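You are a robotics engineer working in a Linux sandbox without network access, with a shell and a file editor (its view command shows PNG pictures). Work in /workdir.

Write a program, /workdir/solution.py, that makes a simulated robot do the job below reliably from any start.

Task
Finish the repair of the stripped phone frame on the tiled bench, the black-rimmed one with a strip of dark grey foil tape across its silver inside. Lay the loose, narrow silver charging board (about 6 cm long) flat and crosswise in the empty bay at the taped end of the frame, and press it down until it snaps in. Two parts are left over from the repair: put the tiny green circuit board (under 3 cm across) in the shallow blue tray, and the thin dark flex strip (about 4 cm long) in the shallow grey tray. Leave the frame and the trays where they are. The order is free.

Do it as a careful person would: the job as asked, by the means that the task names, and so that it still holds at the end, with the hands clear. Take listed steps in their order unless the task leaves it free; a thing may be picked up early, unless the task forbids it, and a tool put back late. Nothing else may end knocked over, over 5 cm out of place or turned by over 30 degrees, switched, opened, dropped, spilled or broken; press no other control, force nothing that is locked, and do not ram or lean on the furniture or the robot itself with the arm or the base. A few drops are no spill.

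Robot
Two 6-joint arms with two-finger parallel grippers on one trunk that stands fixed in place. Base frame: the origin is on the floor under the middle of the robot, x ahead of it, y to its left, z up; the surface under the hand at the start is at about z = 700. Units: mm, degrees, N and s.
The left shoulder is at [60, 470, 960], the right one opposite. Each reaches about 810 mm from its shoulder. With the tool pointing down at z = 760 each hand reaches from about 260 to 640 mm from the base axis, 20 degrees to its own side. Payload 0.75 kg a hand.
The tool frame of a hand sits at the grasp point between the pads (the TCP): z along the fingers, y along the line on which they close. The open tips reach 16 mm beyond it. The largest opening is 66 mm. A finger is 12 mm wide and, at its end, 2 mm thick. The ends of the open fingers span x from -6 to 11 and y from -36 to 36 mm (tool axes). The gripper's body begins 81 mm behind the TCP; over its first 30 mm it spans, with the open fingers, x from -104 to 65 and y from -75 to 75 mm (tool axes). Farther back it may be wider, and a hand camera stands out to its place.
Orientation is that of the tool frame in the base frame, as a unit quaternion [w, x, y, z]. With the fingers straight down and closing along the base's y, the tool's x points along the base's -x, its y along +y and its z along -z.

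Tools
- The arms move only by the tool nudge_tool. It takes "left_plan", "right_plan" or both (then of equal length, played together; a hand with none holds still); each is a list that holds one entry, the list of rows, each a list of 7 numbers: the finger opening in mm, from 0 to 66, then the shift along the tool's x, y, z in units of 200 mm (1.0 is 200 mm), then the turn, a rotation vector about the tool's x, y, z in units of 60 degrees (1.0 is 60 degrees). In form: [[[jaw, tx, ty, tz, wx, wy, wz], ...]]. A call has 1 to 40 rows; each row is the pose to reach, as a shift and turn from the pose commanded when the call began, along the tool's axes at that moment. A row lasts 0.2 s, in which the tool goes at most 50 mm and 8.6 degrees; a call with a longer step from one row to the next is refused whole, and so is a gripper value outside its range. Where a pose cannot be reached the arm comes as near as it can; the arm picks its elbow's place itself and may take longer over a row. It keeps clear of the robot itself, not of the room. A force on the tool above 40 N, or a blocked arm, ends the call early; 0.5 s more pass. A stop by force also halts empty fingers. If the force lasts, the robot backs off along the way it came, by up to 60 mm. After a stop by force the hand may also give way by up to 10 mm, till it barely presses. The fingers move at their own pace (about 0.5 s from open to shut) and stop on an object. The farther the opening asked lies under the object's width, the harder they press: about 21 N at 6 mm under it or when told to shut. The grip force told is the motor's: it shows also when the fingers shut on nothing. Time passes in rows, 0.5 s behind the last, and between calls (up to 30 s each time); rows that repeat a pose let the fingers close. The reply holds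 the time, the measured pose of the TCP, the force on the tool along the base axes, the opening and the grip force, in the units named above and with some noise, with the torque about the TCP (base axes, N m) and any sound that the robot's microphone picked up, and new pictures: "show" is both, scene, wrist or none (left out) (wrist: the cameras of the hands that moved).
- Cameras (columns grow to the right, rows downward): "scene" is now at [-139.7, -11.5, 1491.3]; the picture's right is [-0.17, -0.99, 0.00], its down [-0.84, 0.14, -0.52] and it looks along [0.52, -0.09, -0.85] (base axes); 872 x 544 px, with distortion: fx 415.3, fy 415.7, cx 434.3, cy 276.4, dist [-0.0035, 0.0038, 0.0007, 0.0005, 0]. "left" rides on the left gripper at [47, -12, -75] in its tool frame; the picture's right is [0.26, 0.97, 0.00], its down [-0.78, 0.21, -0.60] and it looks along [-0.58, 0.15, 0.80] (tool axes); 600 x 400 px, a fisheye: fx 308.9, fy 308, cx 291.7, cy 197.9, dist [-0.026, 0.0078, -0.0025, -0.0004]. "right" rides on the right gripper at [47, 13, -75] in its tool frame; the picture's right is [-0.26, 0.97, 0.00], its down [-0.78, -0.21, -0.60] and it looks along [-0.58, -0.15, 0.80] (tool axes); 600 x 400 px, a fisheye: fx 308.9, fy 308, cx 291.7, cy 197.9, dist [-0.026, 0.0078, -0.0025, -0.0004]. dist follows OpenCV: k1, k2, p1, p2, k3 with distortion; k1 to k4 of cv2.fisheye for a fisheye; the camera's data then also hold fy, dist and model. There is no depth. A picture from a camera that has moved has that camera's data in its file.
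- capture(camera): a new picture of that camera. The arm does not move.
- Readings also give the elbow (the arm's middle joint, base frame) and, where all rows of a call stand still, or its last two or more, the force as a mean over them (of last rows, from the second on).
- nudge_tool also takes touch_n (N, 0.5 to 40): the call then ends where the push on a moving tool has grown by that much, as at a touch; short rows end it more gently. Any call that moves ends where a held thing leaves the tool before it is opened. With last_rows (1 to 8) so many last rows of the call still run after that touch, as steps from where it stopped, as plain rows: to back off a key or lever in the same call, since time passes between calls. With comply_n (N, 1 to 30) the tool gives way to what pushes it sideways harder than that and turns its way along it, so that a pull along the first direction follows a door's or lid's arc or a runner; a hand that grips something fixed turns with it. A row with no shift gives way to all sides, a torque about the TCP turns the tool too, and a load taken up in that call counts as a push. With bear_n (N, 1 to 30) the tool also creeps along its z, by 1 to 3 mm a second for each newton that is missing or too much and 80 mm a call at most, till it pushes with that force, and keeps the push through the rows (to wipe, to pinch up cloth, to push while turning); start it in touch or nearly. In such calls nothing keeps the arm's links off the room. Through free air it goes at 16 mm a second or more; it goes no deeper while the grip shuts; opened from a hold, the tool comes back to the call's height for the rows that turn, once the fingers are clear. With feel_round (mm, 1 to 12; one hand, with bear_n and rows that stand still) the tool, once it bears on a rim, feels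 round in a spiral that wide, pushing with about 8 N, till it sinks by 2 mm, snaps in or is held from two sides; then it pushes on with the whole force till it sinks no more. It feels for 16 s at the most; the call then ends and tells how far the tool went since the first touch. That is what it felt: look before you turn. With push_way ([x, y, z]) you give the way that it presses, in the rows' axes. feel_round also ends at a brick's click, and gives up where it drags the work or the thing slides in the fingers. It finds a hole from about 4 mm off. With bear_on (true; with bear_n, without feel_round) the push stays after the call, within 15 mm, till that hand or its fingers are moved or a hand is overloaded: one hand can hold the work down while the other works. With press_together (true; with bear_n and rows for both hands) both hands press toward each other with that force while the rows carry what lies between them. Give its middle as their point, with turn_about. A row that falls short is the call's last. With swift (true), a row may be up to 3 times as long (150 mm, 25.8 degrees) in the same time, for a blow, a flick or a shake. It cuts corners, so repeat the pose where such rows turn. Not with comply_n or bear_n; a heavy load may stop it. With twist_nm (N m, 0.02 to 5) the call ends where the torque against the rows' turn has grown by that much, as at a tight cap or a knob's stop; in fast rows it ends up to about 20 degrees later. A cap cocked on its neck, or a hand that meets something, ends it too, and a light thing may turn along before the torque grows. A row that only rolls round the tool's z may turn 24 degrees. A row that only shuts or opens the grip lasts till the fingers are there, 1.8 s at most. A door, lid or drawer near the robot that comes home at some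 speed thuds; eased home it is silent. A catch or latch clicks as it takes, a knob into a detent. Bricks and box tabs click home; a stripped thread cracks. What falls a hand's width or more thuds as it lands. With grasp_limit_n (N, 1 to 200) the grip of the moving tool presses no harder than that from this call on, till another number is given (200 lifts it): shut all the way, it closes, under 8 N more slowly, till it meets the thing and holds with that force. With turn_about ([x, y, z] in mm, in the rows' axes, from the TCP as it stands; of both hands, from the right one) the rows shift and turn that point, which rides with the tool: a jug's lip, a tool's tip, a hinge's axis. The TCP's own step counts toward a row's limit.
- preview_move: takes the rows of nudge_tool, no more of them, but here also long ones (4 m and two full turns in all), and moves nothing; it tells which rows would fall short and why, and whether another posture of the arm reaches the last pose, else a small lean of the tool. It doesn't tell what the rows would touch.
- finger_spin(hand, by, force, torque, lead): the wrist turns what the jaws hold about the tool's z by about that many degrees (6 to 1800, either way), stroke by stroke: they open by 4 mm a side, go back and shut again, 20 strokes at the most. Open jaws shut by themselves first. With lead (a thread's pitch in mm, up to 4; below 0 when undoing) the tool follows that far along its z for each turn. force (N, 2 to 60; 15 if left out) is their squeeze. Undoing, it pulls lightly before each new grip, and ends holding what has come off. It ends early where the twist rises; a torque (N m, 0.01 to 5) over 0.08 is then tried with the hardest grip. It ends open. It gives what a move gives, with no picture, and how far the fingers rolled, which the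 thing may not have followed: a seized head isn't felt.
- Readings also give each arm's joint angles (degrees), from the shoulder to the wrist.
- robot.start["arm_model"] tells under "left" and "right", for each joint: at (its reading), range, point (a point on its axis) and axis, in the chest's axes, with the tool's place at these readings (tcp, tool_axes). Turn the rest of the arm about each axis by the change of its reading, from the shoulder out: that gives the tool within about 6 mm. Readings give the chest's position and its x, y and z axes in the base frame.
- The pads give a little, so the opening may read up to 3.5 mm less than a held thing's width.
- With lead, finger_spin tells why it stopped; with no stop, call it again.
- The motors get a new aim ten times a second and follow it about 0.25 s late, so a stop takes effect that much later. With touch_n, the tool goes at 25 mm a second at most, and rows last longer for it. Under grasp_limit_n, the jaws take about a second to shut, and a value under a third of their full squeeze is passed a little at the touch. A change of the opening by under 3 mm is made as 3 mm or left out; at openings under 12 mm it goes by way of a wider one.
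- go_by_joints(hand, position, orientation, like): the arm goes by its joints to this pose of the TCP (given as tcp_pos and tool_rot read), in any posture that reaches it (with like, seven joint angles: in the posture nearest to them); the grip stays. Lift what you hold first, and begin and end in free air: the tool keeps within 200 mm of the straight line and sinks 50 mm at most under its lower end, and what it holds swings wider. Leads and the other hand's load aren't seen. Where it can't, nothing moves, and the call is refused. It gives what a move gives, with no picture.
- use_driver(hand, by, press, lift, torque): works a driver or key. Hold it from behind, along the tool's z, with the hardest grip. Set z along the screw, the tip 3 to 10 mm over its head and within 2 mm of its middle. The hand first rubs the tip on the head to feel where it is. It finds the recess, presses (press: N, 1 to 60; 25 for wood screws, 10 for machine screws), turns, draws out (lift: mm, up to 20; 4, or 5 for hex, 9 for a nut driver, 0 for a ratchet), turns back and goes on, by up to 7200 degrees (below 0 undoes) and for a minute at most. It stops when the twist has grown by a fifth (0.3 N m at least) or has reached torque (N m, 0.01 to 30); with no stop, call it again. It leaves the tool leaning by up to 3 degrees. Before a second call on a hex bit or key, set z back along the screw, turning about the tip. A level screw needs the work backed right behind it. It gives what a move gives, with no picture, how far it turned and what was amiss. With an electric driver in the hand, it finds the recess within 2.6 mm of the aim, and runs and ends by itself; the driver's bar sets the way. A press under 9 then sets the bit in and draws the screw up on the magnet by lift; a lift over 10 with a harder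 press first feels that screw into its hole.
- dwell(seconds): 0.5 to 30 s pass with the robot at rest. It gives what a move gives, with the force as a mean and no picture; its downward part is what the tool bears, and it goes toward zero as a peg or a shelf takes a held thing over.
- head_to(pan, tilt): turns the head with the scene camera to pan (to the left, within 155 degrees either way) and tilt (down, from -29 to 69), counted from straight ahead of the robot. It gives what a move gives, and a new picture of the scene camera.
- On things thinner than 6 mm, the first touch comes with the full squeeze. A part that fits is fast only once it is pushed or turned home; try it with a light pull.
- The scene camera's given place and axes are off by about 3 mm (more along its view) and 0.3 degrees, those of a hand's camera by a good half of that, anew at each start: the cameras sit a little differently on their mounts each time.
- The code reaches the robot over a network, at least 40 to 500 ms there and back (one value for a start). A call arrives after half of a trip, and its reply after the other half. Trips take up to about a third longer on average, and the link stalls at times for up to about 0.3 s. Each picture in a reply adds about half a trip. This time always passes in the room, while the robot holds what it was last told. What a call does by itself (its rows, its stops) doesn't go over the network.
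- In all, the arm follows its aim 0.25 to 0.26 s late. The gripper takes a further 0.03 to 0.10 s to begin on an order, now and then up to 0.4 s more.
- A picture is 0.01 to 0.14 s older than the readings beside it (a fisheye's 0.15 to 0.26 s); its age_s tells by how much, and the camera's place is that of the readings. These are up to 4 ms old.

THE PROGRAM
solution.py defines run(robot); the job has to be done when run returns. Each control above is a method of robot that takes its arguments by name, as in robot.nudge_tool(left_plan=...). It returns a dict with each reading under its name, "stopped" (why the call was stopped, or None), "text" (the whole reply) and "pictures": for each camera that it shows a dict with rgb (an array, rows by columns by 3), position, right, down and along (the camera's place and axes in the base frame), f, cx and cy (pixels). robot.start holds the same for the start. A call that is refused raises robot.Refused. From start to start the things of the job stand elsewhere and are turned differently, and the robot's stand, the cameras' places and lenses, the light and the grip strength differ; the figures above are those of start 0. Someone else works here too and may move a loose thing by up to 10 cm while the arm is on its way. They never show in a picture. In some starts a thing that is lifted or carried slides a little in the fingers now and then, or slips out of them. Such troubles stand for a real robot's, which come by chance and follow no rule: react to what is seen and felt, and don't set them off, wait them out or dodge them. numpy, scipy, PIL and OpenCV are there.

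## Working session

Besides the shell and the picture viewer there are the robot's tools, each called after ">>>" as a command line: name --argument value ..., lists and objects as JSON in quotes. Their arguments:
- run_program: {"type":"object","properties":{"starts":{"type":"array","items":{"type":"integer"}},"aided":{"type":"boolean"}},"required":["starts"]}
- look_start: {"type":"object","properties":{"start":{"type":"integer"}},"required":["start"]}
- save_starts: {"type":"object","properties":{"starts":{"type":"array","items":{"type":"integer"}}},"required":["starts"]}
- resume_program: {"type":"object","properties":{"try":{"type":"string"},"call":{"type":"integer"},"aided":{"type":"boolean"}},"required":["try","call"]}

Start 0 reads:
time: 0.0
left_tcp_pos: [391.5, 146.7, 966.7]
left_tool_rot: [-0.005, 0.001, 1.0, 0.005]
left_force: [0.1, -0.2, -0.1]
left_moment: [0.0, -0.01, 0.06]
left_finger_gap: 66.0
left_finger_force: 0.0
left_joint angles: [44.3, 22.5, 0.0, 76.7, 0.0, 81.6, 44.2]
left_elbow: [181.9, 350.9, 1213.9]
right_tcp_pos: [378.8, -177.5, 983.5]
right_tool_rot: [-0.003, -0.001, 1.0, -0.004]
right_force: [0.5, 0.6, -0.5]
right_moment: [0.02, 0.03, 0.03]
right_finger_gap: 66.0
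right_finger_force: 0.0
right_joint angles: [42.6, 15.8, 0.0, 83.7, -0.1, 81.2, 42.5]
right_elbow: [162.1, -376.2, 1231.9]
chest position: [0.1, 0.0, 960.1]
chest axes: [[1.0, -0.0002, 0.0], [0.0002, 1.0, 0.0], [0.0, 0.0, 1.0]]
head pan, tilt: [-9.8, 58.5]
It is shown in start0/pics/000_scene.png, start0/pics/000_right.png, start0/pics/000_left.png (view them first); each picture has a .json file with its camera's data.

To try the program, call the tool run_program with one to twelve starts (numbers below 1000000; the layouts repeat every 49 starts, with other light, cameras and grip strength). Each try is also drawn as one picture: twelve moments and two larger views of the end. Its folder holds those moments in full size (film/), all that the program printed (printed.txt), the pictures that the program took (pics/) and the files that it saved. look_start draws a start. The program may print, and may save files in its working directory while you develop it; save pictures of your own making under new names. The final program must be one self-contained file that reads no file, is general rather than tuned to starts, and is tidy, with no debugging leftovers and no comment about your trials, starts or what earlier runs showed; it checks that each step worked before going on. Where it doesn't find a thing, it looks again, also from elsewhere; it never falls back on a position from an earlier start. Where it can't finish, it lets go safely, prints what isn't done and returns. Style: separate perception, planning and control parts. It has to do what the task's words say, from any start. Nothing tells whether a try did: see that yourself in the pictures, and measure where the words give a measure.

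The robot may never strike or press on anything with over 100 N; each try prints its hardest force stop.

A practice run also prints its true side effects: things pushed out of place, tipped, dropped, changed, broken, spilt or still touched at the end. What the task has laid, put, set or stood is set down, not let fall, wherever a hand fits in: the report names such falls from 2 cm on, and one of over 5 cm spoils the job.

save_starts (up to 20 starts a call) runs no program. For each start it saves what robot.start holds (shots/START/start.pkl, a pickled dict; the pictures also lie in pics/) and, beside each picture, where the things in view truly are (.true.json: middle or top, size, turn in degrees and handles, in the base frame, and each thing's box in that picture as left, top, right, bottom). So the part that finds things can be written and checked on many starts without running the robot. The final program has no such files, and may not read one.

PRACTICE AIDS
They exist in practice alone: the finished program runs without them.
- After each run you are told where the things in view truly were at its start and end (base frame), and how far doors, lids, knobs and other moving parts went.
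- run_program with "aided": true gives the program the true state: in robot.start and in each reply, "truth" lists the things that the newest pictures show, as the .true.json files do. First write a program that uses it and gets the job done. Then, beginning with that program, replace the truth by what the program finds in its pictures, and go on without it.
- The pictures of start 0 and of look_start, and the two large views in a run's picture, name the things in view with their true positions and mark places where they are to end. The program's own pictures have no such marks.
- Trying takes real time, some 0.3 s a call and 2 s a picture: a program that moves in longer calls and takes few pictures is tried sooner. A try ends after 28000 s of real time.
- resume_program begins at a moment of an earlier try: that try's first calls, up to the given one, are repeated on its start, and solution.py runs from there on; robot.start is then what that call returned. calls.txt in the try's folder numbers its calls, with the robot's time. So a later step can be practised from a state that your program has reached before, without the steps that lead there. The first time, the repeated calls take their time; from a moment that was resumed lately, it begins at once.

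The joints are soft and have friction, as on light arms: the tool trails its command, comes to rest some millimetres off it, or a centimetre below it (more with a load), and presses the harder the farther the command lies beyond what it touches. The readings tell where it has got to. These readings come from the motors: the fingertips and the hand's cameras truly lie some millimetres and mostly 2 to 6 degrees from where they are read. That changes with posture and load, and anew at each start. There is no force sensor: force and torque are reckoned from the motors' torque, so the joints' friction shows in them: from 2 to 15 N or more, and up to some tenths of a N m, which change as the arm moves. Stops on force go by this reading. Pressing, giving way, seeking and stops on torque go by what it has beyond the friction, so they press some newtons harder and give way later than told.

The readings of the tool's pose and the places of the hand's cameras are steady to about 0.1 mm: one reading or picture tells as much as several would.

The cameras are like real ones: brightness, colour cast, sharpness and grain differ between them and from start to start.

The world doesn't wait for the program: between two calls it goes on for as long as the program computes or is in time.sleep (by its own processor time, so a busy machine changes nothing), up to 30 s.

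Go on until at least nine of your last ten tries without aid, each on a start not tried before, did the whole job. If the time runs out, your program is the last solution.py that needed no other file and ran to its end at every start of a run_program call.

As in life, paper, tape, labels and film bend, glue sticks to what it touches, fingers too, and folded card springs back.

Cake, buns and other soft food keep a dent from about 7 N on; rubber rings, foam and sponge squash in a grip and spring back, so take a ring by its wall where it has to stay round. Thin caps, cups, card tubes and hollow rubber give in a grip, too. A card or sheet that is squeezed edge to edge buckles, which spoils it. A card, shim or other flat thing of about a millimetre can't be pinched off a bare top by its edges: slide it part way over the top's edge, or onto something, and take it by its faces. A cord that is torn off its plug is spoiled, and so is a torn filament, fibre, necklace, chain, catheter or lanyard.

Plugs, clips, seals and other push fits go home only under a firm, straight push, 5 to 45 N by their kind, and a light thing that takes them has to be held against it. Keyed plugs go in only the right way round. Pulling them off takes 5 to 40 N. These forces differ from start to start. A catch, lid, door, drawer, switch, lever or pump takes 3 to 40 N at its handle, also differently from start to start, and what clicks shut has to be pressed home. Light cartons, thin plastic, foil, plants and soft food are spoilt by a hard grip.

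```bash
cd /workdir; ls -laR . | head -50; for f in start0/pics/*.json; do echo $f; cat $f; echo; done; nproc; python3 -c "import cv2, scipy, numpy; print(cv2.__version__, scipy.__version__, numpy.__version__)"; pip list 2>/dev/null
```

```text
.:
total 16
drwxr-xr-x  4 agent agent 4096 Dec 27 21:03 .
drwxr-xr-x 22 root  root  4096 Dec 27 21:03 ..
drwxr-xr-x  2 agent agent 4096 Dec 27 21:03 pics
drwxr-xr-x  3 agent agent 4096 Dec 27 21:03 start0

./pics:
total 8
drwxr-xr-x 2 agent agent 4096 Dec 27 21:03 .
drwxr-xr-x 4 agent agent 4096 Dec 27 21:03 ..

./start0:
total 12
drwxr-xr-x 3 agent agent 4096 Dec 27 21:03 .
drwxr-xr-x 4 agent agent 4096 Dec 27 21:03 ..
drwxr-xr-x 2 agent agent 4096 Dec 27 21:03 pics

./start0/pics:
total 1256
drwxr-xr-x 2 agent agent   4096 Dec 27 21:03 .
drwxr-xr-x 3 agent agent   4096 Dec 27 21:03 ..
-rw-r--r-- 1 agent agent    271 Jan  1  1970 000_left.json
-rw-r--r-- 1 agent agent 312495 Jan  1  1970 000_left.png
-rw-r--r-- 1 agent agent    275 Jan  1  1970 000_right.json
-rw-r--r-- 1 agent agent 376411 Jan  1  1970 000_right.png
-rw-r--r-- 1 agent agent    274 Jan  1  1970 000_scene.json
-rw-r--r-- 1 agent agent 573357 Jan  1  1970 000_scene.png
start0/pics/000_left.json
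{"position": [344.9, 133.9, 1041.4], "right": [-0.256, 0.9666, 0.0127], "down": [0.782, 0.1994, 0.5905], "along": [0.5683, 0.1611, -0.8069], "f": 308.9, "cx": 291.7, "cy": 197.9, "fy": 308.0, "dist": [-0.026, 0.0078, -0.0025, -0.0004], "model": "fisheye", "age_s": 0.189}
start0/pics/000_right.json
{"position": [331.1, -164.9, 1058.5], "right": [0.2532, 0.9674, -0.0113], "down": [0.7809, -0.1975, 0.5926], "along": [0.571, -0.1589, -0.8055], "f": 308.9, "cx": 291.7, "cy": 197.9, "fy": 308.0, "dist": [-0.026, 0.0078, -0.0025, -0.0004], "model": "fisheye", "age_s": 0.228}
start0/pics/000_scene.json
{"position": [-139.7, -11.5, 1491.3], "right": [-0.1698, -0.9855, 0.0], "down": [-0.84, 0.1448, -0.5228], "along": [0.5153, -0.0888, -0.8524], "f": 415.3, "cx": 434.3, "cy": 276.4, "fy": 415.7, "dist": [-0.0035, 0.0038, 0.0007, 0.0005, 0], "model": "radial", "age_s": 0.043}
2
4.12.0 1.16.1 2.3.5
```

View /workdir/start0/pics/000_scene.png

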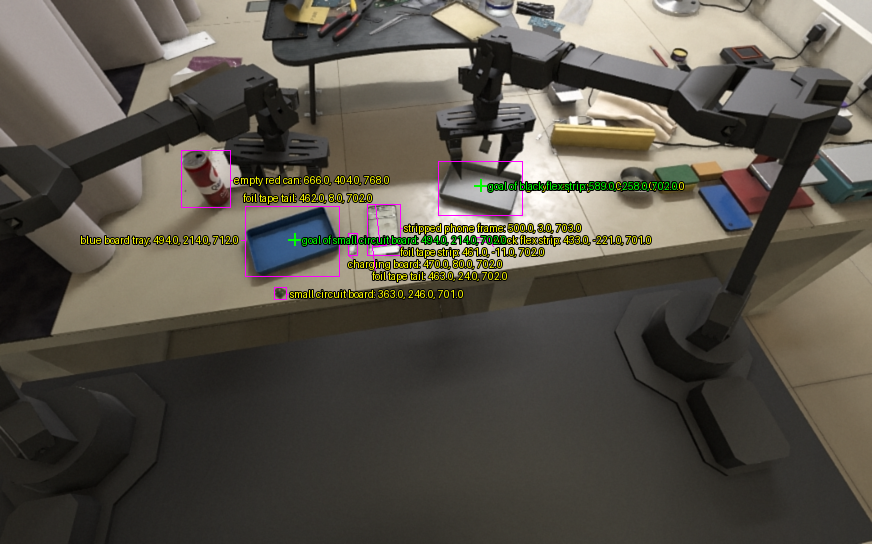

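View /workdir/start0/pics/000_right.png

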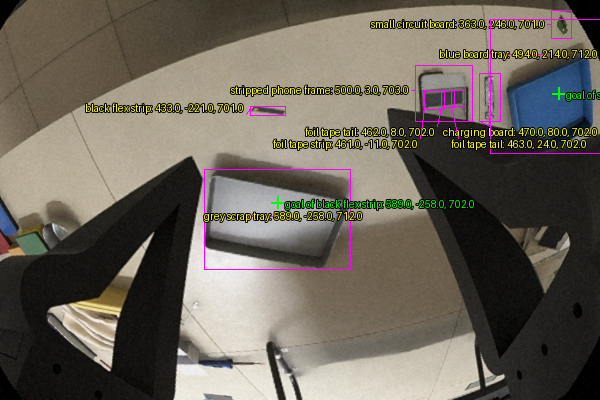

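View /workdir/start0/pics/000_left.png

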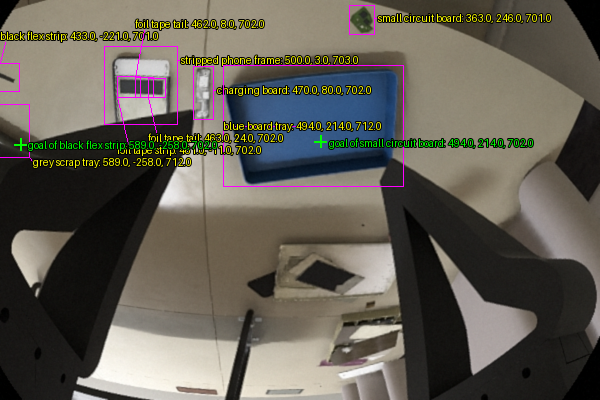

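>>> save_starts --starts '[0,1,2,3,4,5,6,7,8,9,10,11,12,13,14,15,16,17,18,19]'

```text
shots/0: start.pkl, pics/000_scene.true.json, pics/000_right.true.json, pics/000_left.true.json
shots/1: start.pkl, pics/000_scene.true.json, pics/000_right.true.json, pics/000_left.true.json
shots/2: start.pkl, pics/000_scene.true.json, pics/000_right.true.json, pics/000_left.true.json
shots/3: start.pkl, pics/000_scene.true.json, pics/000_right.true.json, pics/000_left.true.json
shots/4: start.pkl, pics/000_scene.true.json, pics/000_right.true.json, pics/000_left.true.json
shots/5: start.pkl, pics/000_scene.true.json, pics/000_right.true.json, pics/000_left.true.json
shots/6: start.pkl, pics/000_scene.true.json, pics/000_right.true.json, pics/000_left.true.json
shots/7: start.pkl, pics/000_scene.true.json, pics/000_right.true.json, pics/000_left.true.json
shots/8: start.pkl, pics/000_scene.true.json, pics/000_right.true.json, pics/000_left.true.json
shots/9: start.pkl, pics/000_scene.true.json, pics/000_right.true.json, pics/000_left.true.json
shots/10: start.pkl, pics/000_scene.true.json, pics/000_right.true.json, pics/000_left.true.json
shots/11: start.pkl, pics/000_scene.true.json, pics/000_right.true.json, pics/000_left.true.json
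shots/12: start.pkl, pics/000_scene.true.json, pics/000_right.true.json, pics/000_left.true.json
shots/13: start.pkl, pics/000_scene.true.json, pics/000_right.true.json, pics/000_left.true.json
shots/14: start.pkl, pics/000_scene.true.json, pics/000_right.true.json, pics/000_left.true.json
shots/15: start.pkl, pics/000_scene.true.json, pics/000_right.true.json, pics/000_left.true.json
shots/16: start.pkl, pics/000_scene.true.json, pics/000_right.true.json, pics/000_left.true.json
shots/17: start.pkl, pics/000_scene.true.json, pics/000_right.true.json, pics/000_left.true.json
shots/18: start.pkl, pics/000_scene.true.json, pics/000_right.true.json, pics/000_left.true.json
shots/19: start.pkl, pics/000_scene.true.json, pics/000_right.true.json, pics/000_left.true.json
```

```bash
cd /workdir; cat shots/0/pics/000_scene.true.json; echo; python3 -c "
import pickle
s=pickle.load(open('shots/0/start.pkl','rb'))
for k,v in s.items():
    if k=='pictures':
        for c,p in v.items(): print(c,{a:(b if a!='rgb' else b.shape) for a,b in p.items()})
    else: print(k,v)
"
```

```text
{"time_s": 0.0, "things": [{"name": "stripped phone frame", "centre": [500.0, 3.0, 703.0], "size": [150.0, 72.0, 6.0], "yaw": -2.0, "tilt": 0, "foot_top_z": [700.0, 705.0], "box": [367, 204, 400, 255]}, {"name": "small circuit board", "centre": [363.0, 246.0, 701.0], "size": [28.0, 24.0, 1.0], "yaw": -124.0, "tilt": 0, "foot_top_z": [700.0, 701.0], "box": [274, 287, 286, 299]}, {"name": "board tray", "top": [494.0, 214.0, 702.0], "size": [176.0, 116.0], "yaw": -76.0}, {"name": "black flex strip", "centre": [433.0, -221.0, 701.0], "size": [41.0, 20.0, 1.0], "yaw": 90.0, "tilt": 0, "foot_top_z": [700.0, 701.0], "box": [471, 237, 489, 242]}, {"name": "scrap tray", "top": [589.0, -258.0, 702.0], "size":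 [176.0, 116.0], "yaw": 62.0}, {"name": "charging board", "centre": [470.0, 80.0, 702.0], "size": [16.0, 62.0, 4.0], "yaw": -90.0, "tilt": 0, "foot_top_z": [700.0, 704.0], "box": [348, 233, 357, 255]}, {"name": "blue board tray", "centre": [494.0, 214.0, 712.0], "size": [190.0, 130.0, 24.0], "yaw": -76.0, "tilt": 0, "foot_top_z": [700.0, 724.0], "box": [245, 206, 339, 276]}, {"name": "foil tape tail", "centre": [463.0, 24.0, 702.0], "moves": "turns", "axis": [1.0, -0.04, 0.0], "pivot": [463.0, 16.0, 702.0], "now": 0.2, "shut_open": [0.0, 100.0], "box": [372, 240, 379, 246]}, {"name": "foil tape tail", "centre": [462.0, 8.0, 702.0], "moves": "turns", "axis": [1.0, -0.04, 0.0], "pivot": [462.0, 1.0, 702.0], "now": -0.2, "shut_open": [0.0, 100.0], "box": [379, 239, 386, 245]}, {"name": "foil tape strip", "centre": [461.0, -11.0, 702.0], "size": [18.0, 24.0, 0.0], "yaw": -2.0, "tilt": 0, "foot_top_z": [702.0, 702.0], "box": [385, 238, 396, 244]}, {"name": "grey scrap tray", "centre": [589.0, -258.0, 712.0], "size": [190.0, 130.0, 24.0], "yaw": 62.0, "tilt": 0, "foot_top_z": [700.0, 724.0], "box": [438, 161, 522, 215]}, {"name": "empty red can", "centre": [666.0, 404.0, 768.0], "size": [54.0, 54.0, 136.0], "yaw": -132.0, "tilt": 0, "foot_top_z": [700.0, 836.0], "box": [181, 150, 230, 207]}]}
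stopped None
text time: 0.0
left_tcp_pos: [391.5, 146.7, 966.7]
left_tool_rot: [-0.005, 0.001, 1.0, 0.005]
left_force: [0.1, -0.2, -0.1]
left_moment: [0.0, -0.01, 0.06]
left_finger_gap: 66.0
left_finger_force: 0.0
left_joint angles: [44.3, 22.5, 0.0, 76.7, 0.0, 81.6, 44.2]
left_elbow: [181.9, 350.9, 1213.9]
right_tcp_pos: [378.8, -177.5, 983.5]
right_tool_rot: [-0.003, -0.001, 1.0, -0.004]
right_force: [0.5, 0.6, -0.5]
right_moment: [0.02, 0.03, 0.03]
right_finger_gap: 66.0
right_finger_force: 0.0
right_joint angles: [42.6, 15.8, 0.0, 83.7, -0.1, 81.2, 42.5]
right_elbow: [162.1, -376.2, 1231.9]
chest position: [0.1, 0.0, 960.1]
chest axes: [[1.0, -0.0002, 0.0], [0.0002, 1.0, 0.0], [0.0, 0.0, 1.0]]
head pan, tilt: [-9.8, 58.5]
time 0.0
left_tcp_pos [391.5, 146.7, 966.7]
left_tool_rot [-0.005, 0.001, 1.0, 0.005]
left_force [0.1, -0.2, -0.1]
left_moment [0.0, -0.01, 0.06]
left_finger_gap 66.0
left_finger_force 0.0
left_joint angles [44.3, 22.5, 0.0, 76.7, 0.0, 81.6, 44.2]
left_elbow [181.9, 350.9, 1213.9]
right_tcp_pos [378.8, -177.5, 983.5]
right_tool_rot [-0.003, -0.001, 1.0, -0.004]
right_force [0.5, 0.6, -0.5]
right_moment [0.02, 0.03, 0.03]
right_finger_gap 66.0
right_finger_force 0.0
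right_joint angles [42.6, 15.8, 0.0, 83.7, -0.1, 81.2, 42.5]
right_elbow [162.1, -376.2, 1231.9]
chest position [0.1, 0.0, 960.1]
chest axes [[1.0, -0.0002, 0.0], [0.0002, 1.0, 0.0], [0.0, 0.0, 1.0]]
head pan, tilt [-9.8, 58.5]
scene {'position': array([-139.7,  -11.5, 1491.3]), 'right': array([-0.1698, -0.9855,  0.    ]), 'down': array([-0.84  ,  0.1448, -0.5228]), 'along': array([ 0.5153, -0.0888, -0.8524]), 'f': 415.3, 'cx': 434.3, 'cy': 276.4, 'fy': 415.7, 'dist': array([-0.0035,  0.0038,  0.0007,  0.0005,  0.    ]), 'model': 'radial', 'age_s': 0.043, 'rgb': (544, 872, 3)}
right {'position': array([ 331.1, -164.9, 1058.5]), 'right': array([ 0.2532,  0.9674, -0.0113]), 'down': array([ 0.7809, -0.1975,  0.5926]), 'along': array([ 0.571 , -0.1589, -0.8055]), 'f': 308.9, 'cx': 291.7, 'cy': 197.9, 'fy': 308.0, 'dist': array([-0.026 ,  0.0078, -0.0025, -0.0004]), 'model': 'fisheye', 'age_s': 0.228, 'rgb': (400, 600, 3)}
left {'position': array([ 344.9,  133.9, 1041.4]), 'right': array([-0.256 ,  0.9666,  0.0127]), 'down': array([0.782 , 0.1994, 0.5905]), 'along': array([ 0.5683,  0.1611, -0.8069]), 'f': 308.9, 'cx': 291.7, 'cy': 197.9, 'fy': 308.0, 'dist': array([-0.026 ,  0.0078, -0.0025, -0.0004]), 'model': 'fisheye', 'age_s': 0.189, 'rgb': (400, 600, 3)}
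arm_model {'left': {'at': [44.31, 22.49, 0.0, 76.75, -0.01, 81.61, 44.17], 'range': [[-175.0, 175.0], [-104.0, 70.0], [0.0, 0.0], [2.0, 178.0], [-175.0, 175.0], [-105.0, 126.0], [-175.0, 175.0]], 'point': [[60.0, 470.0, -48.0], [60.0, 470.0, 0.0], [60.0, 470.0, 0.0], [181.5, 351.4, 254.4], [322.8, 213.5, 222.3], [393.4, 144.6, 206.2], [392.3, 145.7, 101.5]], 'axis': [[0.0, 0.0, -1.0], [0.6985, 0.7156, 0.0], [0.0, 0.0, 0.0], [0.6985, 0.7156, 0.0], [-0.7063, 0.6894, 0.1606], [0.6985, 0.7156, 0.0001], [0.0106, -0.0105, 0.9999]], 'slides': [False, False, False, False, False, False, False], 'tcp': [391.4, 146.7, 6.5], 'tool_axes': [[-1.0, 0.0016, 0.0098], [0.0017, 0.9999, 0.0105], [-0.0098, 0.0105, -0.9999]]}, 'right': {'at': [42.59, 15.79, 0.0, 83.7, -0.1, 81.18, 42.49], 'range': [[-175.0, 175.0], [-104.0, 70.0], [0.0, 0.0], [2.0, 178.0], [-175.0, 175.0], [-105.0, 126.0], [-175.0, 175.0]], 'point': [[60.0, -470.0, -48.0], [60.0, -470.0, 0.0], [60.0, -470.0, 0.0], [162.3, -376.0, 272.5], [307.5, -242.5, 239.5], [380.1, -175.7, 223.0], [379.3, -176.7, 118.3]], 'axis': [[0.0, 0.0, 1.0], [-0.6767, 0.7362, 0.0], [0.0, 0.0, 0.0], [-0.6767, 0.7362, 0.0], [0.7261, 0.6675, -0.1649], [-0.677, 0.736, -0.0017], [-0.0075, -0.0092, -0.9999]], 'slides': [False, False, False, False, False, False, False], 'tcp': [378.7, -177.6, 23.3], 'tool_axes': [[-1.0, -0.0012, 0.0067], [-0.0013, 1.0, -0.0092], [-0.0067, -0.0092, -0.9999]]}}
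```

View /workdir/shots/0/pics/000_scene.png

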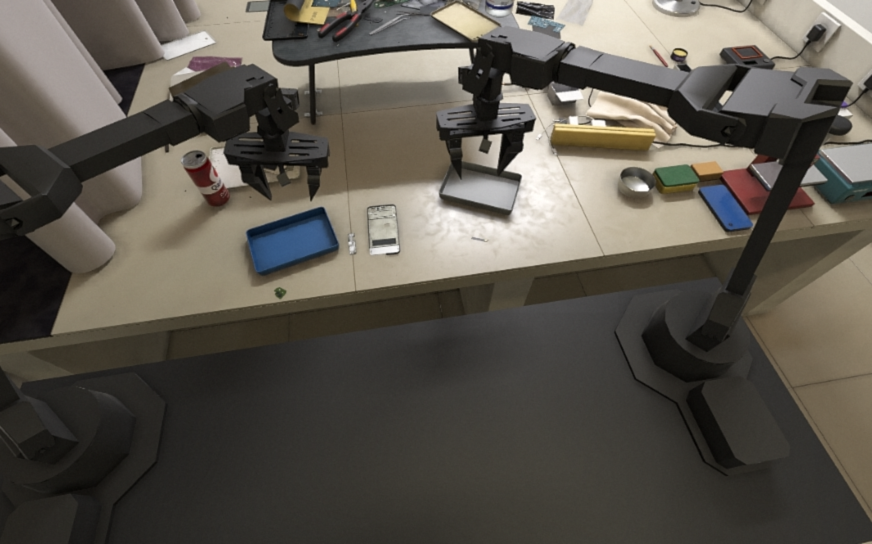

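```bash
cd /workdir; cat > tab.py <<'E'
import json,sys,pickle,glob,os
for s in sorted(int(x) for x in os.listdir('shots')):
    d={}
    for c in ['scene','left','right']:
        for t in json.load(open(f'shots/{s}/pics/000_{c}.true.json'))['things']:
            d.setdefault(t['name'],t)
    st=pickle.load(open(f'shots/{s}/start.pkl','rb'))
    print('start',s,st['left_tcp_pos'],st['right_tcp_pos'],st['head pan, tilt'],st['chest position'], st['pictures']['scene']['position'])
    for n,t in d.items():
        if n in('board tray','scrap tray','foil tape tail'):continue
        print('   ',n,t.get('centre'),t.get('size'),t.get('yaw'),t.get('tilt'),t.get('foot_top_z'))
E
python3 tab.py
python3 -c "
import cv2,numpy as np
for k in range(2):
    ims=[cv2.imread(f'shots/{s}/pics/000_scene.png')[60:380,130:730] for s in range(k*9,k*9+9)]
    cv2.imwrite(f'pics/m{k}.png',np.vstack([np.hstack(ims[i*3:i*3+3]) for i in range(3)]))
"
```

```text
start 0 [391.5, 146.7, 966.7] [378.8, -177.5, 983.5] [-9.8, 58.5] [0.1, 0.0, 960.1] [-139.7  -11.5 1491.3]
    stripped phone frame [500.0, 3.0, 703.0] [150.0, 72.0, 6.0] -2.0 0 [700.0, 705.0]
    small circuit board [363.0, 246.0, 701.0] [28.0, 24.0, 1.0] -124.0 0 [700.0, 701.0]
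    black flex strip [433.0, -221.0, 701.0] [41.0, 20.0, 1.0] 90.0 0 [700.0, 701.0]
    charging board [470.0, 80.0, 702.0] [16.0, 62.0, 4.0] -90.0 0 [700.0, 704.0]
    blue board tray [494.0, 214.0, 712.0] [190.0, 130.0, 24.0] -76.0 0 [700.0, 724.0]
    foil tape strip [461.0, -11.0, 702.0] [18.0, 24.0, 0.0] -2.0 0 [702.0, 702.0]
    grey scrap tray [589.0, -258.0, 712.0] [190.0, 130.0, 24.0] 62.0 0 [700.0, 724.0]
    empty red can [666.0, 404.0, 768.0] [54.0, 54.0, 136.0] -132.0 0 [700.0, 836.0]
start 1 [332.0, 123.2, 985.3] [409.6, -221.1, 972.6] [-17.0, 63.9] [0.1, -0.1, 960.1] [-147.7  -18.2 1485.1]
    stripped phone frame [474.0, -17.0, 703.0] [150.0, 72.0, 6.0] -27.0 0 [700.0, 705.0]
    small circuit board [306.0, 115.0, 701.0] [28.0, 24.0, 1.0] 94.0 0 [700.0, 701.0]
    black flex strip [314.0, -261.0, 701.0] [41.0, 20.0, 1.0] -125.0 0 [700.0, 701.0]
    charging board [370.0, 80.0, 702.0] [16.0, 62.0, 4.0] -90.0 0 [700.0, 704.0]
    grey scrap tray [479.0, -368.0, 712.0] [190.0, 130.0, 24.0] -150.0 0 [700.0, 724.0]
    blue board tray [500.0, 170.0, 712.0] [190.0, 130.0, 24.0] -90.0 0 [700.0, 724.0]
    foil tape strip [433.0, -14.0, 702.0] [18.0, 24.0, 0.0] -27.0 0 [702.0, 702.0]
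    gold phone back cover [809.0, -268.0, 961.0] [160.0, 99.0, 7.0] -147.0 2 [954.0, 968.0]
    dark phone frame [821.0, -292.0, 955.0] [143.0, 68.0, 6.0] -152.0 2 [950.0, 961.0]
    narrow charger lead tip [593.0, -493.0, 703.0] [24.0, 10.0, 6.0] 179.0 0 [700.0, 705.0]
    empty red can [566.0, 404.0, 768.0] [54.0, 54.0, 136.0] -132.0 0 [700.0, 836.0]
    wide charger lead tip [659.0, -468.0, 703.0] [24.0, 10.0, 6.0] 135.0 0 [700.0, 705.0]
start 2 [412.4, 68.2, 925.2] [419.6, -245.9, 968.0] [-18.6, 53.5] [-0.2, -0.1, 959.9] [-137.3  -23.5 1497.5]
    stripped phone frame [433.0, -86.0, 703.0] [150.0, 72.0, 6.0] 74.0 0 [700.0, 705.0]
    small circuit board [278.0, 106.0, 701.0] [28.0, 24.0, 1.0] 97.0 0 [700.0, 701.0]
    black flex strip [350.0, -234.0, 701.0] [41.0, 20.0, 1.0] 145.0 0 [700.0, 701.0]
    charging board [370.0, 30.0, 702.0] [16.0, 62.0, 4.0] -90.0 0 [700.0, 704.0]
    blue board tray [479.0, 150.0, 712.0] [190.0, 130.0, 24.0] -72.0 0 [700.0, 724.0]
    grey scrap tray [461.0, -349.0, 712.0] [190.0, 130.0, 24.0] 20.0 0 [700.0, 724.0]
    foil tape strip [438.0, -127.0, 702.0] [18.0, 24.0, 0.0] 74.0 0 [702.0, 702.0]
    empty red can [566.0, 354.0, 768.0] [54.0, 54.0, 136.0] -132.0 0 [700.0, 836.0]
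    white backlight panel [667.0, 226.0, 713.0] [104.0, 60.0, 1.0] -128.0 6 [706.0, 720.0]
    small ivory phone shell [679.0, 201.0, 709.0] [81.0, 91.0, 5.0] -95.0 2 [705.0, 713.0]
    black phone back cover [709.0, 167.0, 702.0] [128.0, 64.0, 4.0] -52.0 0 [700.0, 705.0]
    half-peeled display [692.0, 254.0, 712.0] [134.0, 63.0, 2.0] -122.0 6 [703.0, 720.0]
start 3 [401.6, 259.9, 896.2] [345.3, -77.7, 989.0] [19.0, 54.1] [-0.0, 0.0, 960.2] [-138.    23.8 1496.7]
    stripped phone frame [425.0, 24.0, 703.0] [150.0, 72.0, 6.0] -17.0 0 [700.0, 705.0]
    small circuit board [371.0, 284.0, 701.0] [28.0, 24.0, 1.0] -152.0 0 [700.0, 701.0]
    black flex strip [280.0, -149.0, 701.0] [41.0, 20.0, 1.0] 126.0 0 [700.0, 701.0]
    charging board [370.0, 180.0, 702.0] [16.0, 62.0, 4.0] -90.0 0 [700.0, 704.0]
    blue board tray [500.0, 270.0, 712.0] [190.0, 130.0, 24.0] -90.0 0 [700.0, 724.0]
    near board catch [356.0, 12.0, 703.0] None None None None
    foil tape strip [384.0, 20.0, 702.0] [18.0, 24.0, 0.0] -17.0 0 [702.0, 702.0]
    empty red can [566.0, 504.0, 768.0] [54.0, 54.0, 136.0] -132.0 0 [700.0, 836.0]
    grey scrap tray [412.0, -234.0, 712.0] [190.0, 130.0, 24.0] 3.0 0 [700.0, 724.0]
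    white backlight panel [667.0, 376.0, 713.0] [104.0, 60.0, 1.0] -128.0 6 [706.0, 720.0]
    small ivory phone shell [679.0, 351.0, 709.0] [81.0, 91.0, 5.0] -95.0 2 [705.0, 713.0]
    black phone back cover [709.0, 317.0, 702.0] [128.0, 64.0, 4.0] -52.0 0 [700.0, 705.0]
start 4 [428.7, 246.7, 959.3] [334.2, -116.2, 995.0] [-13.7, 56.0] [-0.0, 0.0, 959.9] [-138.   -16.8 1494.4]
    stripped phone frame [446.0, 4.0, 703.0] [150.0, 72.0, 6.0] -97.0 0 [700.0, 705.0]
    small circuit board [446.0, 303.0, 701.0] [28.0, 24.0, 1.0] 100.0 0 [700.0, 701.0]
    black flex strip [407.0, -140.0, 701.0] [41.0, 20.0, 1.0] -104.0 0 [700.0, 701.0]
    blue board tray [541.0, 210.0, 712.0] [190.0, 130.0, 24.0] 91.0 0 [700.0, 724.0]
    charging board [420.0, 130.0, 702.0] [16.0, 62.0, 4.0] -90.0 0 [700.0, 704.0]
    foil tape strip [435.0, 44.0, 702.0] [18.0, 24.0, 0.0] -97.0 0 [702.0, 702.0]
    empty red can [616.0, 454.0, 768.0] [54.0, 54.0, 136.0] -132.0 0 [700.0, 836.0]
    grey scrap tray [534.0, -223.0, 712.0] [190.0, 130.0, 24.0] -12.0 0 [700.0, 724.0]
    white backlight panel [717.0, 326.0, 713.0] [104.0, 60.0, 1.0] -128.0 6 [706.0, 720.0]
    small ivory phone shell [729.0, 301.0, 709.0] [81.0, 91.0, 5.0] -95.0 2 [705.0, 713.0]
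    half-peeled display [742.0, 354.0, 712.0] [134.0, 63.0, 2.0] -122.0 6 [703.0, 720.0]
    white tablet back cover [731.0, 372.0, 707.0] [242.0, 169.0, 7.0] -89.0 2 [700.0, 714.0]
start 5 [398.6, 124.4, 960.0] [392.2, -278.2, 931.2] [-21.3, 52.3] [-0.0, -0.1, 960.0] [-137.3  -27.2 1499.1]
    stripped phone frame [496.0, -62.0, 703.0] [150.0, 72.0, 6.0] -29.0 0 [700.0, 705.0]
    small circuit board [317.0, 104.0, 701.0] [28.0, 24.0, 1.0] 99.0 0 [700.0, 701.0]
    black flex strip [336.0, -265.0, 701.0] [41.0, 20.0, 1.0] -37.0 0 [700.0, 701.0]
    grey scrap tray [489.0, -319.0, 712.0] [190.0, 130.0, 24.0] -96.0 0 [700.0, 724.0]
    blue board tray [500.0, 120.0, 712.0] [190.0, 130.0, 24.0] -90.0 0 [700.0, 724.0]
    charging board [370.0, 30.0, 702.0] [16.0, 62.0, 4.0] -90.0 0 [700.0, 704.0]
    foil tape strip [455.0, -58.0, 702.0] [18.0, 24.0, 0.0] -29.0 0 [702.0, 702.0]
    empty red can [566.0, 354.0, 768.0] [54.0, 54.0, 136.0] -132.0 0 [700.0, 836.0]
    white backlight panel [667.0, 226.0, 713.0] [104.0, 60.0, 1.0] -128.0 6 [706.0, 720.0]
    small ivory phone shell [679.0, 201.0, 709.0] [81.0, 91.0, 5.0] -95.0 2 [705.0, 713.0]
    half-peeled display [692.0, 254.0, 712.0] [134.0, 63.0, 2.0] -122.0 6 [703.0, 720.0]
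    black phone back cover [709.0, 167.0, 702.0] [128.0, 64.0, 4.0] -52.0 0 [700.0, 705.0]
start 6 [333.3, 119.7, 989.5] [466.4, -275.9, 908.4] [-8.8, 62.6] [0.2, -0.1, 960.2] [-144.1   -9.7 1486.6]
    stripped phone frame [425.0, -32.0, 703.0] [150.0, 72.0, 6.0] 29.0 0 [700.0, 705.0]
    small circuit board [306.0, 148.0, 701.0] [28.0, 24.0, 1.0] 50.0 0 [700.0, 701.0]
    black flex strip [385.0, -192.0, 701.0] [41.0, 20.0, 1.0] 169.0 0 [700.0, 701.0]
    grey scrap tray [471.0, -375.0, 712.0] [190.0, 130.0, 24.0] -4.0 0 [700.0, 724.0]
    charging board [370.0, 80.0, 702.0] [16.0, 62.0, 4.0] -90.0 0 [700.0, 704.0]
    foil tape strip [400.0, -65.0, 702.0] [18.0, 24.0, 0.0] 29.0 0 [702.0, 702.0]
    far board catch [355.0, -35.0, 703.0] None None None None
    narrow charger lead tip [593.0, -493.0, 703.0] [24.0, 10.0, 6.0] 179.0 0 [700.0, 705.0]
    blue board tray [500.0, 170.0, 712.0] [190.0, 130.0, 24.0] -90.0 0 [700.0, 724.0]
    wide charger lead tip [659.0, -468.0, 703.0] [24.0, 10.0, 6.0] 135.0 0 [700.0, 705.0]
    gold phone back cover [809.0, -268.0, 961.0] [160.0, 99.0, 7.0] -147.0 2 [954.0, 968.0]
    white charging lead [674.0, -532.0, 711.0] None None None None
start 7 [424.6, 254.4, 936.4] [388.8, -153.0, 921.8] [4.7, 50.9] [-0.1, -0.0, 960.0] [-131.1    6.3 1500.9]
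    stripped phone frame [403.0, -36.0, 703.0] [150.0, 72.0, 6.0] -34.0 0 [700.0, 705.0]
    small circuit board [319.0, 261.0, 701.0] [28.0, 24.0, 1.0] -48.0 0 [700.0, 701.0]
    black flex strip [280.0, -167.0, 701.0] [41.0, 20.0, 1.0] 148.0 0 [700.0, 701.0]
    blue board tray [478.0, 253.0, 712.0] [190.0, 130.0, 24.0] 2.0 0 [700.0, 724.0]
    grey scrap tray [432.0, -257.0, 712.0] [190.0, 130.0, 24.0] -80.0 0 [700.0, 724.0]
    foil tape strip [362.0, -28.0, 702.0] [18.0, 24.0, 0.0] -34.0 0 [702.0, 702.0]
    near board catch [333.0, -28.0, 703.0] None None None None
    empty red can [566.0, 404.0, 768.0] [54.0, 54.0, 136.0] -132.0 0 [700.0, 836.0]
    charging board [370.0, 80.0, 702.0] [16.0, 62.0, 4.0] -90.0 0 [700.0, 704.0]
    white backlight panel [667.0, 276.0, 713.0] [104.0, 60.0, 1.0] -128.0 6 [706.0, 720.0]
    small ivory phone shell [679.0, 251.0, 709.0] [81.0, 91.0, 5.0] -95.0 2 [705.0, 713.0]
    white tablet back cover [681.0, 322.0, 707.0] [242.0, 169.0, 7.0] -89.0 2 [700.0, 714.0]
start 8 [365.7, 203.2, 950.1] [326.8, -136.9, 995.9] [3.6, 42.4] [0.1, -0.0, 960.0] [-123.8    5.3 1512.8]
    stripped phone frame [431.0, -6.0, 703.0] [150.0, 72.0, 6.0] -157.0 0 [700.0, 705.0]
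    small circuit board [310.0, 190.0, 701.0] [28.0, 24.0, 1.0] 29.0 0 [700.0, 701.0]
    black flex strip [340.0, -128.0, 701.0] [41.0, 20.0, 1.0] -65.0 0 [700.0, 701.0]
    charging board [370.0, 130.0, 702.0] [16.0, 62.0, 4.0] -90.0 0 [700.0, 704.0]
    blue board tray [496.0, 256.0, 712.0] [190.0, 130.0, 24.0] -99.0 0 [700.0, 724.0]
    foil tape strip [460.0, 24.0, 702.0] [18.0, 24.0, 0.0] -157.0 0 [702.0, 702.0]
    grey scrap tray [487.0, -215.0, 712.0] [190.0, 130.0, 24.0] -51.0 0 [700.0, 724.0]
    empty red can [566.0, 454.0, 768.0] [54.0, 54.0, 136.0] -132.0 0 [700.0, 836.0]
    white backlight panel [667.0, 326.0, 713.0] [104.0, 60.0, 1.0] -128.0 6 [706.0, 720.0]
    small ivory phone shell [679.0, 301.0, 709.0] [81.0, 91.0, 5.0] -95.0 2 [705.0, 713.0]
    black phone back cover [709.0, 267.0, 702.0] [128.0, 64.0, 4.0] -52.0 0 [700.0, 705.0]
    half-peeled display [692.0, 354.0, 712.0] [134.0, 63.0, 2.0] -122.0 6 [703.0, 720.0]
start 9 [402.8, 110.4, 922.2] [363.3, -277.4, 960.0] [0.2, 52.5] [0.1, 0.0, 960.0] [-1.3240e+02  3.0000e-01  1.4988e+03]
    stripped phone frame [414.0, -119.0, 703.0] [150.0, 72.0, 6.0] -32.0 0 [700.0, 705.0]
    small circuit board [335.0, 137.0, 701.0] [28.0, 24.0, 1.0] -81.0 0 [700.0, 701.0]
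    black flex strip [295.0, -322.0, 701.0] [41.0, 20.0, 1.0] -153.0 0 [700.0, 701.0]
    blue board tray [480.0, 112.0, 712.0] [190.0, 130.0, 24.0] 97.0 0 [700.0, 724.0]
    charging board [370.0, 30.0, 702.0] [16.0, 62.0, 4.0] -90.0 0 [700.0, 704.0]
    grey scrap tray [438.0, -385.0, 712.0] [190.0, 130.0, 24.0] 14.0 0 [700.0, 724.0]
    foil tape strip [373.0, -113.0, 702.0] [18.0, 24.0, 0.0] -32.0 0 [702.0, 702.0]
    empty red can [566.0, 354.0, 768.0] [54.0, 54.0, 136.0] -132.0 0 [700.0, 836.0]
    white backlight panel [667.0, 226.0, 713.0] [104.0, 60.0, 1.0] -128.0 6 [706.0, 720.0]
    small ivory phone shell [679.0, 201.0, 709.0] [81.0, 91.0, 5.0] -95.0 2 [705.0, 713.0]
    black phone back cover [709.0, 167.0, 702.0] [128.0, 64.0, 4.0] -52.0 0 [700.0, 705.0]
    half-peeled display [692.0, 254.0, 712.0] [134.0, 63.0, 2.0] -122.0 6 [703.0, 720.0]
start 10 [348.3, 231.3, 981.0] [390.5, -149.6, 935.5] [11.5, 64.4] [0.1, -0.2, 960.0] [-146.8   12.2 1484.6]
    stripped phone frame [413.0, 16.0, 703.0] [150.0, 72.0, 6.0] -173.0 0 [700.0, 705.0]
    small circuit board [317.0, 232.0, 701.0] [28.0, 24.0, 1.0] -97.0 0 [700.0, 701.0]
    black flex strip [331.0, -147.0, 701.0] [41.0, 20.0, 1.0] 162.0 0 [700.0, 701.0]
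    grey scrap tray [489.0, -168.0, 712.0] [190.0, 130.0, 24.0] -83.0 0 [700.0, 724.0]
    charging board [370.0, 130.0, 702.0] [16.0, 62.0, 4.0] -90.0 0 [700.0, 704.0]
    blue board tray [467.0, 216.0, 712.0] [190.0, 130.0, 24.0] -174.0 0 [700.0, 724.0]
    foil tape strip [449.0, 36.0, 702.0] [18.0, 24.0, 0.0] -173.0 0 [702.0, 702.0]
    empty red can [566.0, 454.0, 768.0] [54.0, 54.0, 136.0] -132.0 0 [700.0, 836.0]
    white backlight panel [667.0, 326.0, 713.0] [104.0, 60.0, 1.0] -128.0 6 [706.0, 720.0]
    gold phone back cover [809.0, -218.0, 961.0] [160.0, 99.0, 7.0] -147.0 2 [954.0, 968.0]
    narrow charger lead tip [593.0, -443.0, 703.0] [24.0, 10.0, 6.0] 179.0 0 [700.0, 705.0]
    small ivory phone shell [679.0, 301.0, 709.0] [81.0, 91.0, 5.0] -95.0 2 [705.0, 713.0]
start 11 [424.2, 228.6, 933.8] [398.0, -126.4, 923.9] [-6.5, 54.0] [0.2, -0.0, 959.9] [-134.4   -8.2 1496.8]
    stripped phone frame [487.0, 26.0, 703.0] [150.0, 72.0, 6.0] 57.0 0 [700.0, 705.0]
    small circuit board [313.0, 185.0, 701.0] [28.0, 24.0, 1.0] 1.0 0 [700.0, 701.0]
    black flex strip [347.0, -203.0, 701.0] [41.0, 20.0, 1.0] -123.0 0 [700.0, 701.0]
    blue board tray [511.0, 247.0, 712.0] [190.0, 130.0, 24.0] 90.0 0 [700.0, 724.0]
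    charging board [420.0, 130.0, 702.0] [16.0, 62.0, 4.0] -90.0 0 [700.0, 704.0]
    foil tape strip [480.0, -15.0, 702.0] [18.0, 24.0, 0.0] 57.0 0 [702.0, 702.0]
    grey scrap tray [539.0, -307.0, 712.0] [190.0, 130.0, 24.0] -178.0 0 [700.0, 724.0]
    empty red can [616.0, 454.0, 768.0] [54.0, 54.0, 136.0] -132.0 0 [700.0, 836.0]
    white backlight panel [717.0, 326.0, 713.0] [104.0, 60.0, 1.0] -128.0 6 [706.0, 720.0]
    small ivory phone shell [729.0, 301.0, 709.0] [81.0, 91.0, 5.0] -95.0 2 [705.0, 713.0]
    half-peeled display [742.0, 354.0, 712.0] [134.0, 63.0, 2.0] -122.0 6 [703.0, 720.0]
    white tablet back cover [731.0, 372.0, 707.0] [242.0, 169.0, 7.0] -89.0 2 [700.0, 714.0]
start 12 [335.1, 113.1, 981.4] [486.6, -285.9, 924.0] [-9.2, 61.1] [0.0, -0.1, 960.0] [-142.4  -10.4 1488.3]
    stripped phone frame [497.0, -127.0, 703.0] [150.0, 72.0, 6.0] -43.0 0 [700.0, 705.0]
    small circuit board [372.0, 161.0, 701.0] [28.0, 24.0, 1.0] 61.0 0 [700.0, 701.0]
    black flex strip [317.0, -293.0, 701.0] [41.0, 20.0, 1.0] -85.0 0 [700.0, 701.0]
    grey scrap tray [484.0, -334.0, 712.0] [190.0, 130.0, 24.0] -78.0 0 [700.0, 724.0]
    foil tape strip [458.0, -113.0, 702.0] [18.0, 24.0, 0.0] -43.0 0 [702.0, 702.0]
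    charging board [420.0, 30.0, 702.0] [16.0, 62.0, 4.0] -90.0 0 [700.0, 704.0]
    blue board tray [550.0, 120.0, 712.0] [190.0, 130.0, 24.0] -90.0 0 [700.0, 724.0]
    narrow charger lead tip [643.0, -543.0, 703.0] [24.0, 10.0, 6.0] 179.0 0 [700.0, 705.0]
    gold phone back cover [859.0, -318.0, 961.0] [160.0, 99.0, 7.0] -147.0 2 [954.0, 968.0]
    dark phone frame [871.0, -342.0, 955.0] [143.0, 68.0, 6.0] -152.0 2 [950.0, 961.0]
    wide charger lead tip [709.0, -518.0, 703.0] [24.0, 10.0, 6.0] 135.0 0 [700.0, 705.0]
    empty red can [616.0, 354.0, 768.0] [54.0, 54.0, 136.0] -132.0 0 [700.0, 836.0]
start 13 [380.1, 174.6, 961.5] [410.6, -210.9, 996.7] [-5.8, 58.1] [-0.2, 0.1, 959.8] [-138.6   -7.  1491.8]
    stripped phone frame [412.0, -19.0, 703.0] [150.0, 72.0, 6.0] 64.0 0 [700.0, 705.0]
    small circuit board [342.0, 167.0, 701.0] [28.0, 24.0, 1.0] 38.0 0 [700.0, 701.0]
    black flex strip [288.0, -182.0, 701.0] [41.0, 20.0, 1.0] -177.0 0 [700.0, 701.0]
    blue board tray [440.0, 230.0, 712.0] [190.0, 130.0, 24.0] -94.0 0 [700.0, 724.0]
    charging board [370.0, 80.0, 702.0] [16.0, 62.0, 4.0] -90.0 0 [700.0, 704.0]
    grey scrap tray [453.0, -323.0, 712.0] [190.0, 130.0, 24.0] 32.0 0 [700.0, 724.0]
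    foil tape strip [410.0, -60.0, 702.0] [18.0, 24.0, 0.0] 64.0 0 [702.0, 702.0]
    empty red can [566.0, 404.0, 768.0] [54.0, 54.0, 136.0] -132.0 0 [700.0, 836.0]
    white backlight panel [667.0, 276.0, 713.0] [104.0, 60.0, 1.0] -128.0 6 [706.0, 720.0]
    small ivory phone shell [679.0, 251.0, 709.0] [81.0, 91.0, 5.0] -95.0 2 [705.0, 713.0]
    gold phone back cover [809.0, -268.0, 961.0] [160.0, 99.0, 7.0] -147.0 2 [954.0, 968.0]
    half-peeled display [692.0, 304.0, 712.0] [134.0, 63.0, 2.0] -122.0 6 [703.0, 720.0]
start 14 [392.1, 145.1, 946.0] [375.6, -182.7, 983.3] [14.3, 57.7] [0.1, 0.0, 960.1] [-139.9   17.1 1492.3]
    stripped phone frame [354.0, -51.0, 703.0] [150.0, 72.0, 6.0] -159.0 0 [700.0, 705.0]
    small circuit board [262.0, 240.0, 701.0] [28.0, 24.0, 1.0] -28.0 0 [700.0, 701.0]
    black flex strip [276.0, -140.0, 701.0] [41.0, 20.0, 1.0] -164.0 0 [700.0, 701.0]
    blue board tray [453.0, 138.0, 712.0] [190.0, 130.0, 24.0] 89.0 0 [700.0, 724.0]
    charging board [320.0, 80.0, 702.0] [16.0, 62.0, 4.0] -90.0 0 [700.0, 704.0]
    foil tape strip [384.0, -23.0, 702.0] [18.0, 24.0, 0.0] -159.0 0 [702.0, 702.0]
    grey scrap tray [425.0, -277.0, 712.0] [190.0, 130.0, 24.0] -110.0 0 [700.0, 724.0]
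    empty red can [516.0, 404.0, 768.0] [54.0, 54.0, 136.0] -132.0 0 [700.0, 836.0]
    white backlight panel [617.0, 276.0, 713.0] [104.0, 60.0, 1.0] -128.0 6 [706.0, 720.0]
    small ivory phone shell [629.0, 251.0, 709.0] [81.0, 91.0, 5.0] -95.0 2 [705.0, 713.0]
    black phone back cover [659.0, 217.0, 702.0] [128.0, 64.0, 4.0] -52.0 0 [700.0, 705.0]
    half-peeled display [642.0, 304.0, 712.0] [134.0, 63.0, 2.0] -122.0 6 [703.0, 720.0]
start 15 [393.3, 141.2, 946.3] [495.8, -310.8, 940.9] [-10.3, 47.4] [-0.2, -0.1, 960.1] [-129.   -14.1 1505.7]
    stripped phone frame [381.0, -30.0, 703.0] [150.0, 72.0, 6.0] 8.0 0 [700.0, 705.0]
    small circuit board [320.0, 182.0, 701.0] [28.0, 24.0, 1.0] 50.0 0 [700.0, 701.0]
    black flex strip [375.0, -238.0, 701.0] [41.0, 20.0, 1.0] -36.0 0 [700.0, 701.0]
    grey scrap tray [436.0, -359.0, 712.0] [190.0, 130.0, 24.0] 166.0 0 [700.0, 724.0]
    blue board tray [474.0, 194.0, 712.0] [190.0, 130.0, 24.0] -85.0 0 [700.0, 724.0]
    charging board [370.0, 30.0, 702.0] [16.0, 62.0, 4.0] -90.0 0 [700.0, 704.0]
    gold phone back cover [809.0, -318.0, 961.0] [160.0, 99.0, 7.0] -147.0 2 [954.0, 968.0]
    foil tape strip [346.0, -51.0, 702.0] [18.0, 24.0, 0.0] 8.0 0 [702.0, 702.0]
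    dark phone frame [821.0, -342.0, 955.0] [143.0, 68.0, 6.0] -152.0 2 [950.0, 961.0]
    empty red can [566.0, 354.0, 768.0] [54.0, 54.0, 136.0] -132.0 0 [700.0, 836.0]
    narrow charger lead tip [593.0, -543.0, 703.0] [24.0, 10.0, 6.0] 179.0 0 [700.0, 705.0]
    wide charger lead tip [659.0, -518.0, 703.0] [24.0, 10.0, 6.0] 135.0 0 [700.0, 705.0]
start 16 [368.6, 197.9, 998.7] [331.3, -123.3, 982.1] [14.1, 51.7] [0.1, 0.1, 959.9] [-133.9   18.4 1499.9]
    stripped phone frame [486.0, -24.0, 703.0] [150.0, 72.0, 6.0] 6.0 0 [700.0, 705.0]
    small circuit board [346.0, 166.0, 701.0] [28.0, 24.0, 1.0] 157.0 0 [700.0, 701.0]
    black flex strip [329.0, -174.0, 701.0] [41.0, 20.0, 1.0] 145.0 0 [700.0, 701.0]
    charging board [420.0, 130.0, 702.0] [16.0, 62.0, 4.0] -90.0 0 [700.0, 704.0]
    foil tape strip [450.0, -44.0, 702.0] [18.0, 24.0, 0.0] 6.0 0 [702.0, 702.0]
    blue board tray [536.0, 229.0, 712.0] [190.0, 130.0, 24.0] -97.0 0 [700.0, 724.0]
    grey scrap tray [519.0, -283.0, 712.0] [190.0, 130.0, 24.0] -62.0 0 [700.0, 724.0]
    empty red can [616.0, 454.0, 768.0] [54.0, 54.0, 136.0] -132.0 0 [700.0, 836.0]
start 17 [404.7, 103.7, 894.3] [446.4, -337.7, 904.1] [-17.3, 63.3] [0.1, -0.0, 960.0] [-147.1  -18.5 1485.8]
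    stripped phone frame [381.0, -132.0, 703.0] [150.0, 72.0, 6.0] 69.0 0 [700.0, 705.0]
    small circuit board [302.0, 67.0, 701.0] [28.0, 24.0, 1.0] 31.0 0 [700.0, 701.0]
    black flex strip [272.0, -223.0, 701.0] [41.0, 20.0, 1.0] -119.0 0 [700.0, 701.0]
    grey scrap tray [451.0, -376.0, 712.0] [190.0, 130.0, 24.0] -166.0 0 [700.0, 724.0]
    charging board [370.0, 30.0, 702.0] [16.0, 62.0, 4.0] -90.0 0 [700.0, 704.0]
    blue board tray [499.0, 102.0, 712.0] [190.0, 130.0, 24.0] -86.0 0 [700.0, 724.0]
    near board catch [388.0, -202.0, 703.0] None None None None
    foil tape strip [382.0, -173.0, 702.0] [18.0, 24.0, 0.0] 69.0 0 [702.0, 702.0]
    far board catch [329.0, -179.0, 703.0] None None None None
    narrow charger lead tip [593.0, -543.0, 703.0] [24.0, 10.0, 6.0] 179.0 0 [700.0, 705.0]
    empty red can [566.0, 354.0, 768.0] [54.0, 54.0, 136.0] -132.0 0 [700.0, 836.0]
    wide charger lead tip [659.0, -518.0, 703.0] [24.0, 10.0, 6.0] 135.0 0 [700.0, 705.0]
start 18 [398.6, 125.8, 923.7] [372.0, -190.5, 942.9] [-13.7, 56.1] [0.1, -0.0, 960.0] [-138.   -16.8 1494.3]
    stripped phone frame [420.0, -69.0, 703.0] [150.0, 72.0, 6.0] -103.0 0 [700.0, 705.0]
    small circuit board [335.0, 198.0, 701.0] [28.0, 24.0, 1.0] 52.0 0 [700.0, 701.0]
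    black flex strip [292.0, -241.0, 701.0] [41.0, 20.0, 1.0] 9.0 0 [700.0, 701.0]
    blue board tray [463.0, 188.0, 712.0] [190.0, 130.0, 24.0] 87.0 0 [700.0, 724.0]
    charging board [370.0, 30.0, 702.0] [16.0, 62.0, 4.0] -90.0 0 [700.0, 704.0]
    foil tape strip [413.0, -28.0, 702.0] [18.0, 24.0, 0.0] -103.0 0 [702.0, 702.0]
    grey scrap tray [474.0, -348.0, 712.0] [190.0, 130.0, 24.0] -93.0 0 [700.0, 724.0]
    empty red can [566.0, 354.0, 768.0] [54.0, 54.0, 136.0] -132.0 0 [700.0, 836.0]
    white backlight panel [667.0, 226.0, 713.0] [104.0, 60.0, 1.0] -128.0 6 [706.0, 720.0]
    small ivory phone shell [679.0, 201.0, 709.0] [81.0, 91.0, 5.0] -95.0 2 [705.0, 713.0]
    black phone back cover [709.0, 167.0, 702.0] [128.0, 64.0, 4.0] -52.0 0 [700.0, 705.0]
    half-peeled display [692.0, 254.0, 712.0] [134.0, 63.0, 2.0] -122.0 6 [703.0, 720.0]
start 19 [343.1, 86.7, 998.6] [399.9, -253.9, 985.1] [-22.5, 55.3] [0.1, 0.0, 960.0] [-140.7  -27.5 1495.2]
    stripped phone frame [413.0, -134.0, 703.0] [150.0, 72.0, 6.0] -38.0 0 [700.0, 705.0]
    small circuit board [260.0, 66.0, 701.0] [28.0, 24.0, 1.0] -81.0 0 [700.0, 701.0]
    black flex strip [272.0, -266.0, 701.0] [41.0, 20.0, 1.0] 36.0 0 [700.0, 701.0]
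    grey scrap tray [455.0, -350.0, 712.0] [190.0, 130.0, 24.0] -109.0 0 [700.0, 724.0]
    charging board [320.0, 30.0, 702.0] [16.0, 62.0, 4.0] -90.0 0 [700.0, 704.0]
    foil tape strip [373.0, -123.0, 702.0] [18.0, 24.0, 0.0] -38.0 0 [702.0, 702.0]
    blue board tray [419.0, 192.0, 712.0] [190.0, 130.0, 24.0] 82.0 0 [700.0, 724.0]
    gold phone back cover [759.0, -318.0, 961.0] [160.0, 99.0, 7.0] -147.0 2 [954.0, 968.0]
    dark phone frame [771.0, -342.0, 955.0] [143.0, 68.0, 6.0] -152.0 2 [950.0, 961.0]
    empty red can [516.0, 354.0, 768.0] [54.0, 54.0, 136.0] -132.0 0 [700.0, 836.0]
    curved tweezers arm [781.0, -125.0, 956.0] None None None None
    curved tweezers [784.0, -136.0, 951.0] [128.0, 18.0, 1.0] -55.0 0 [950.0, 951.0]
```

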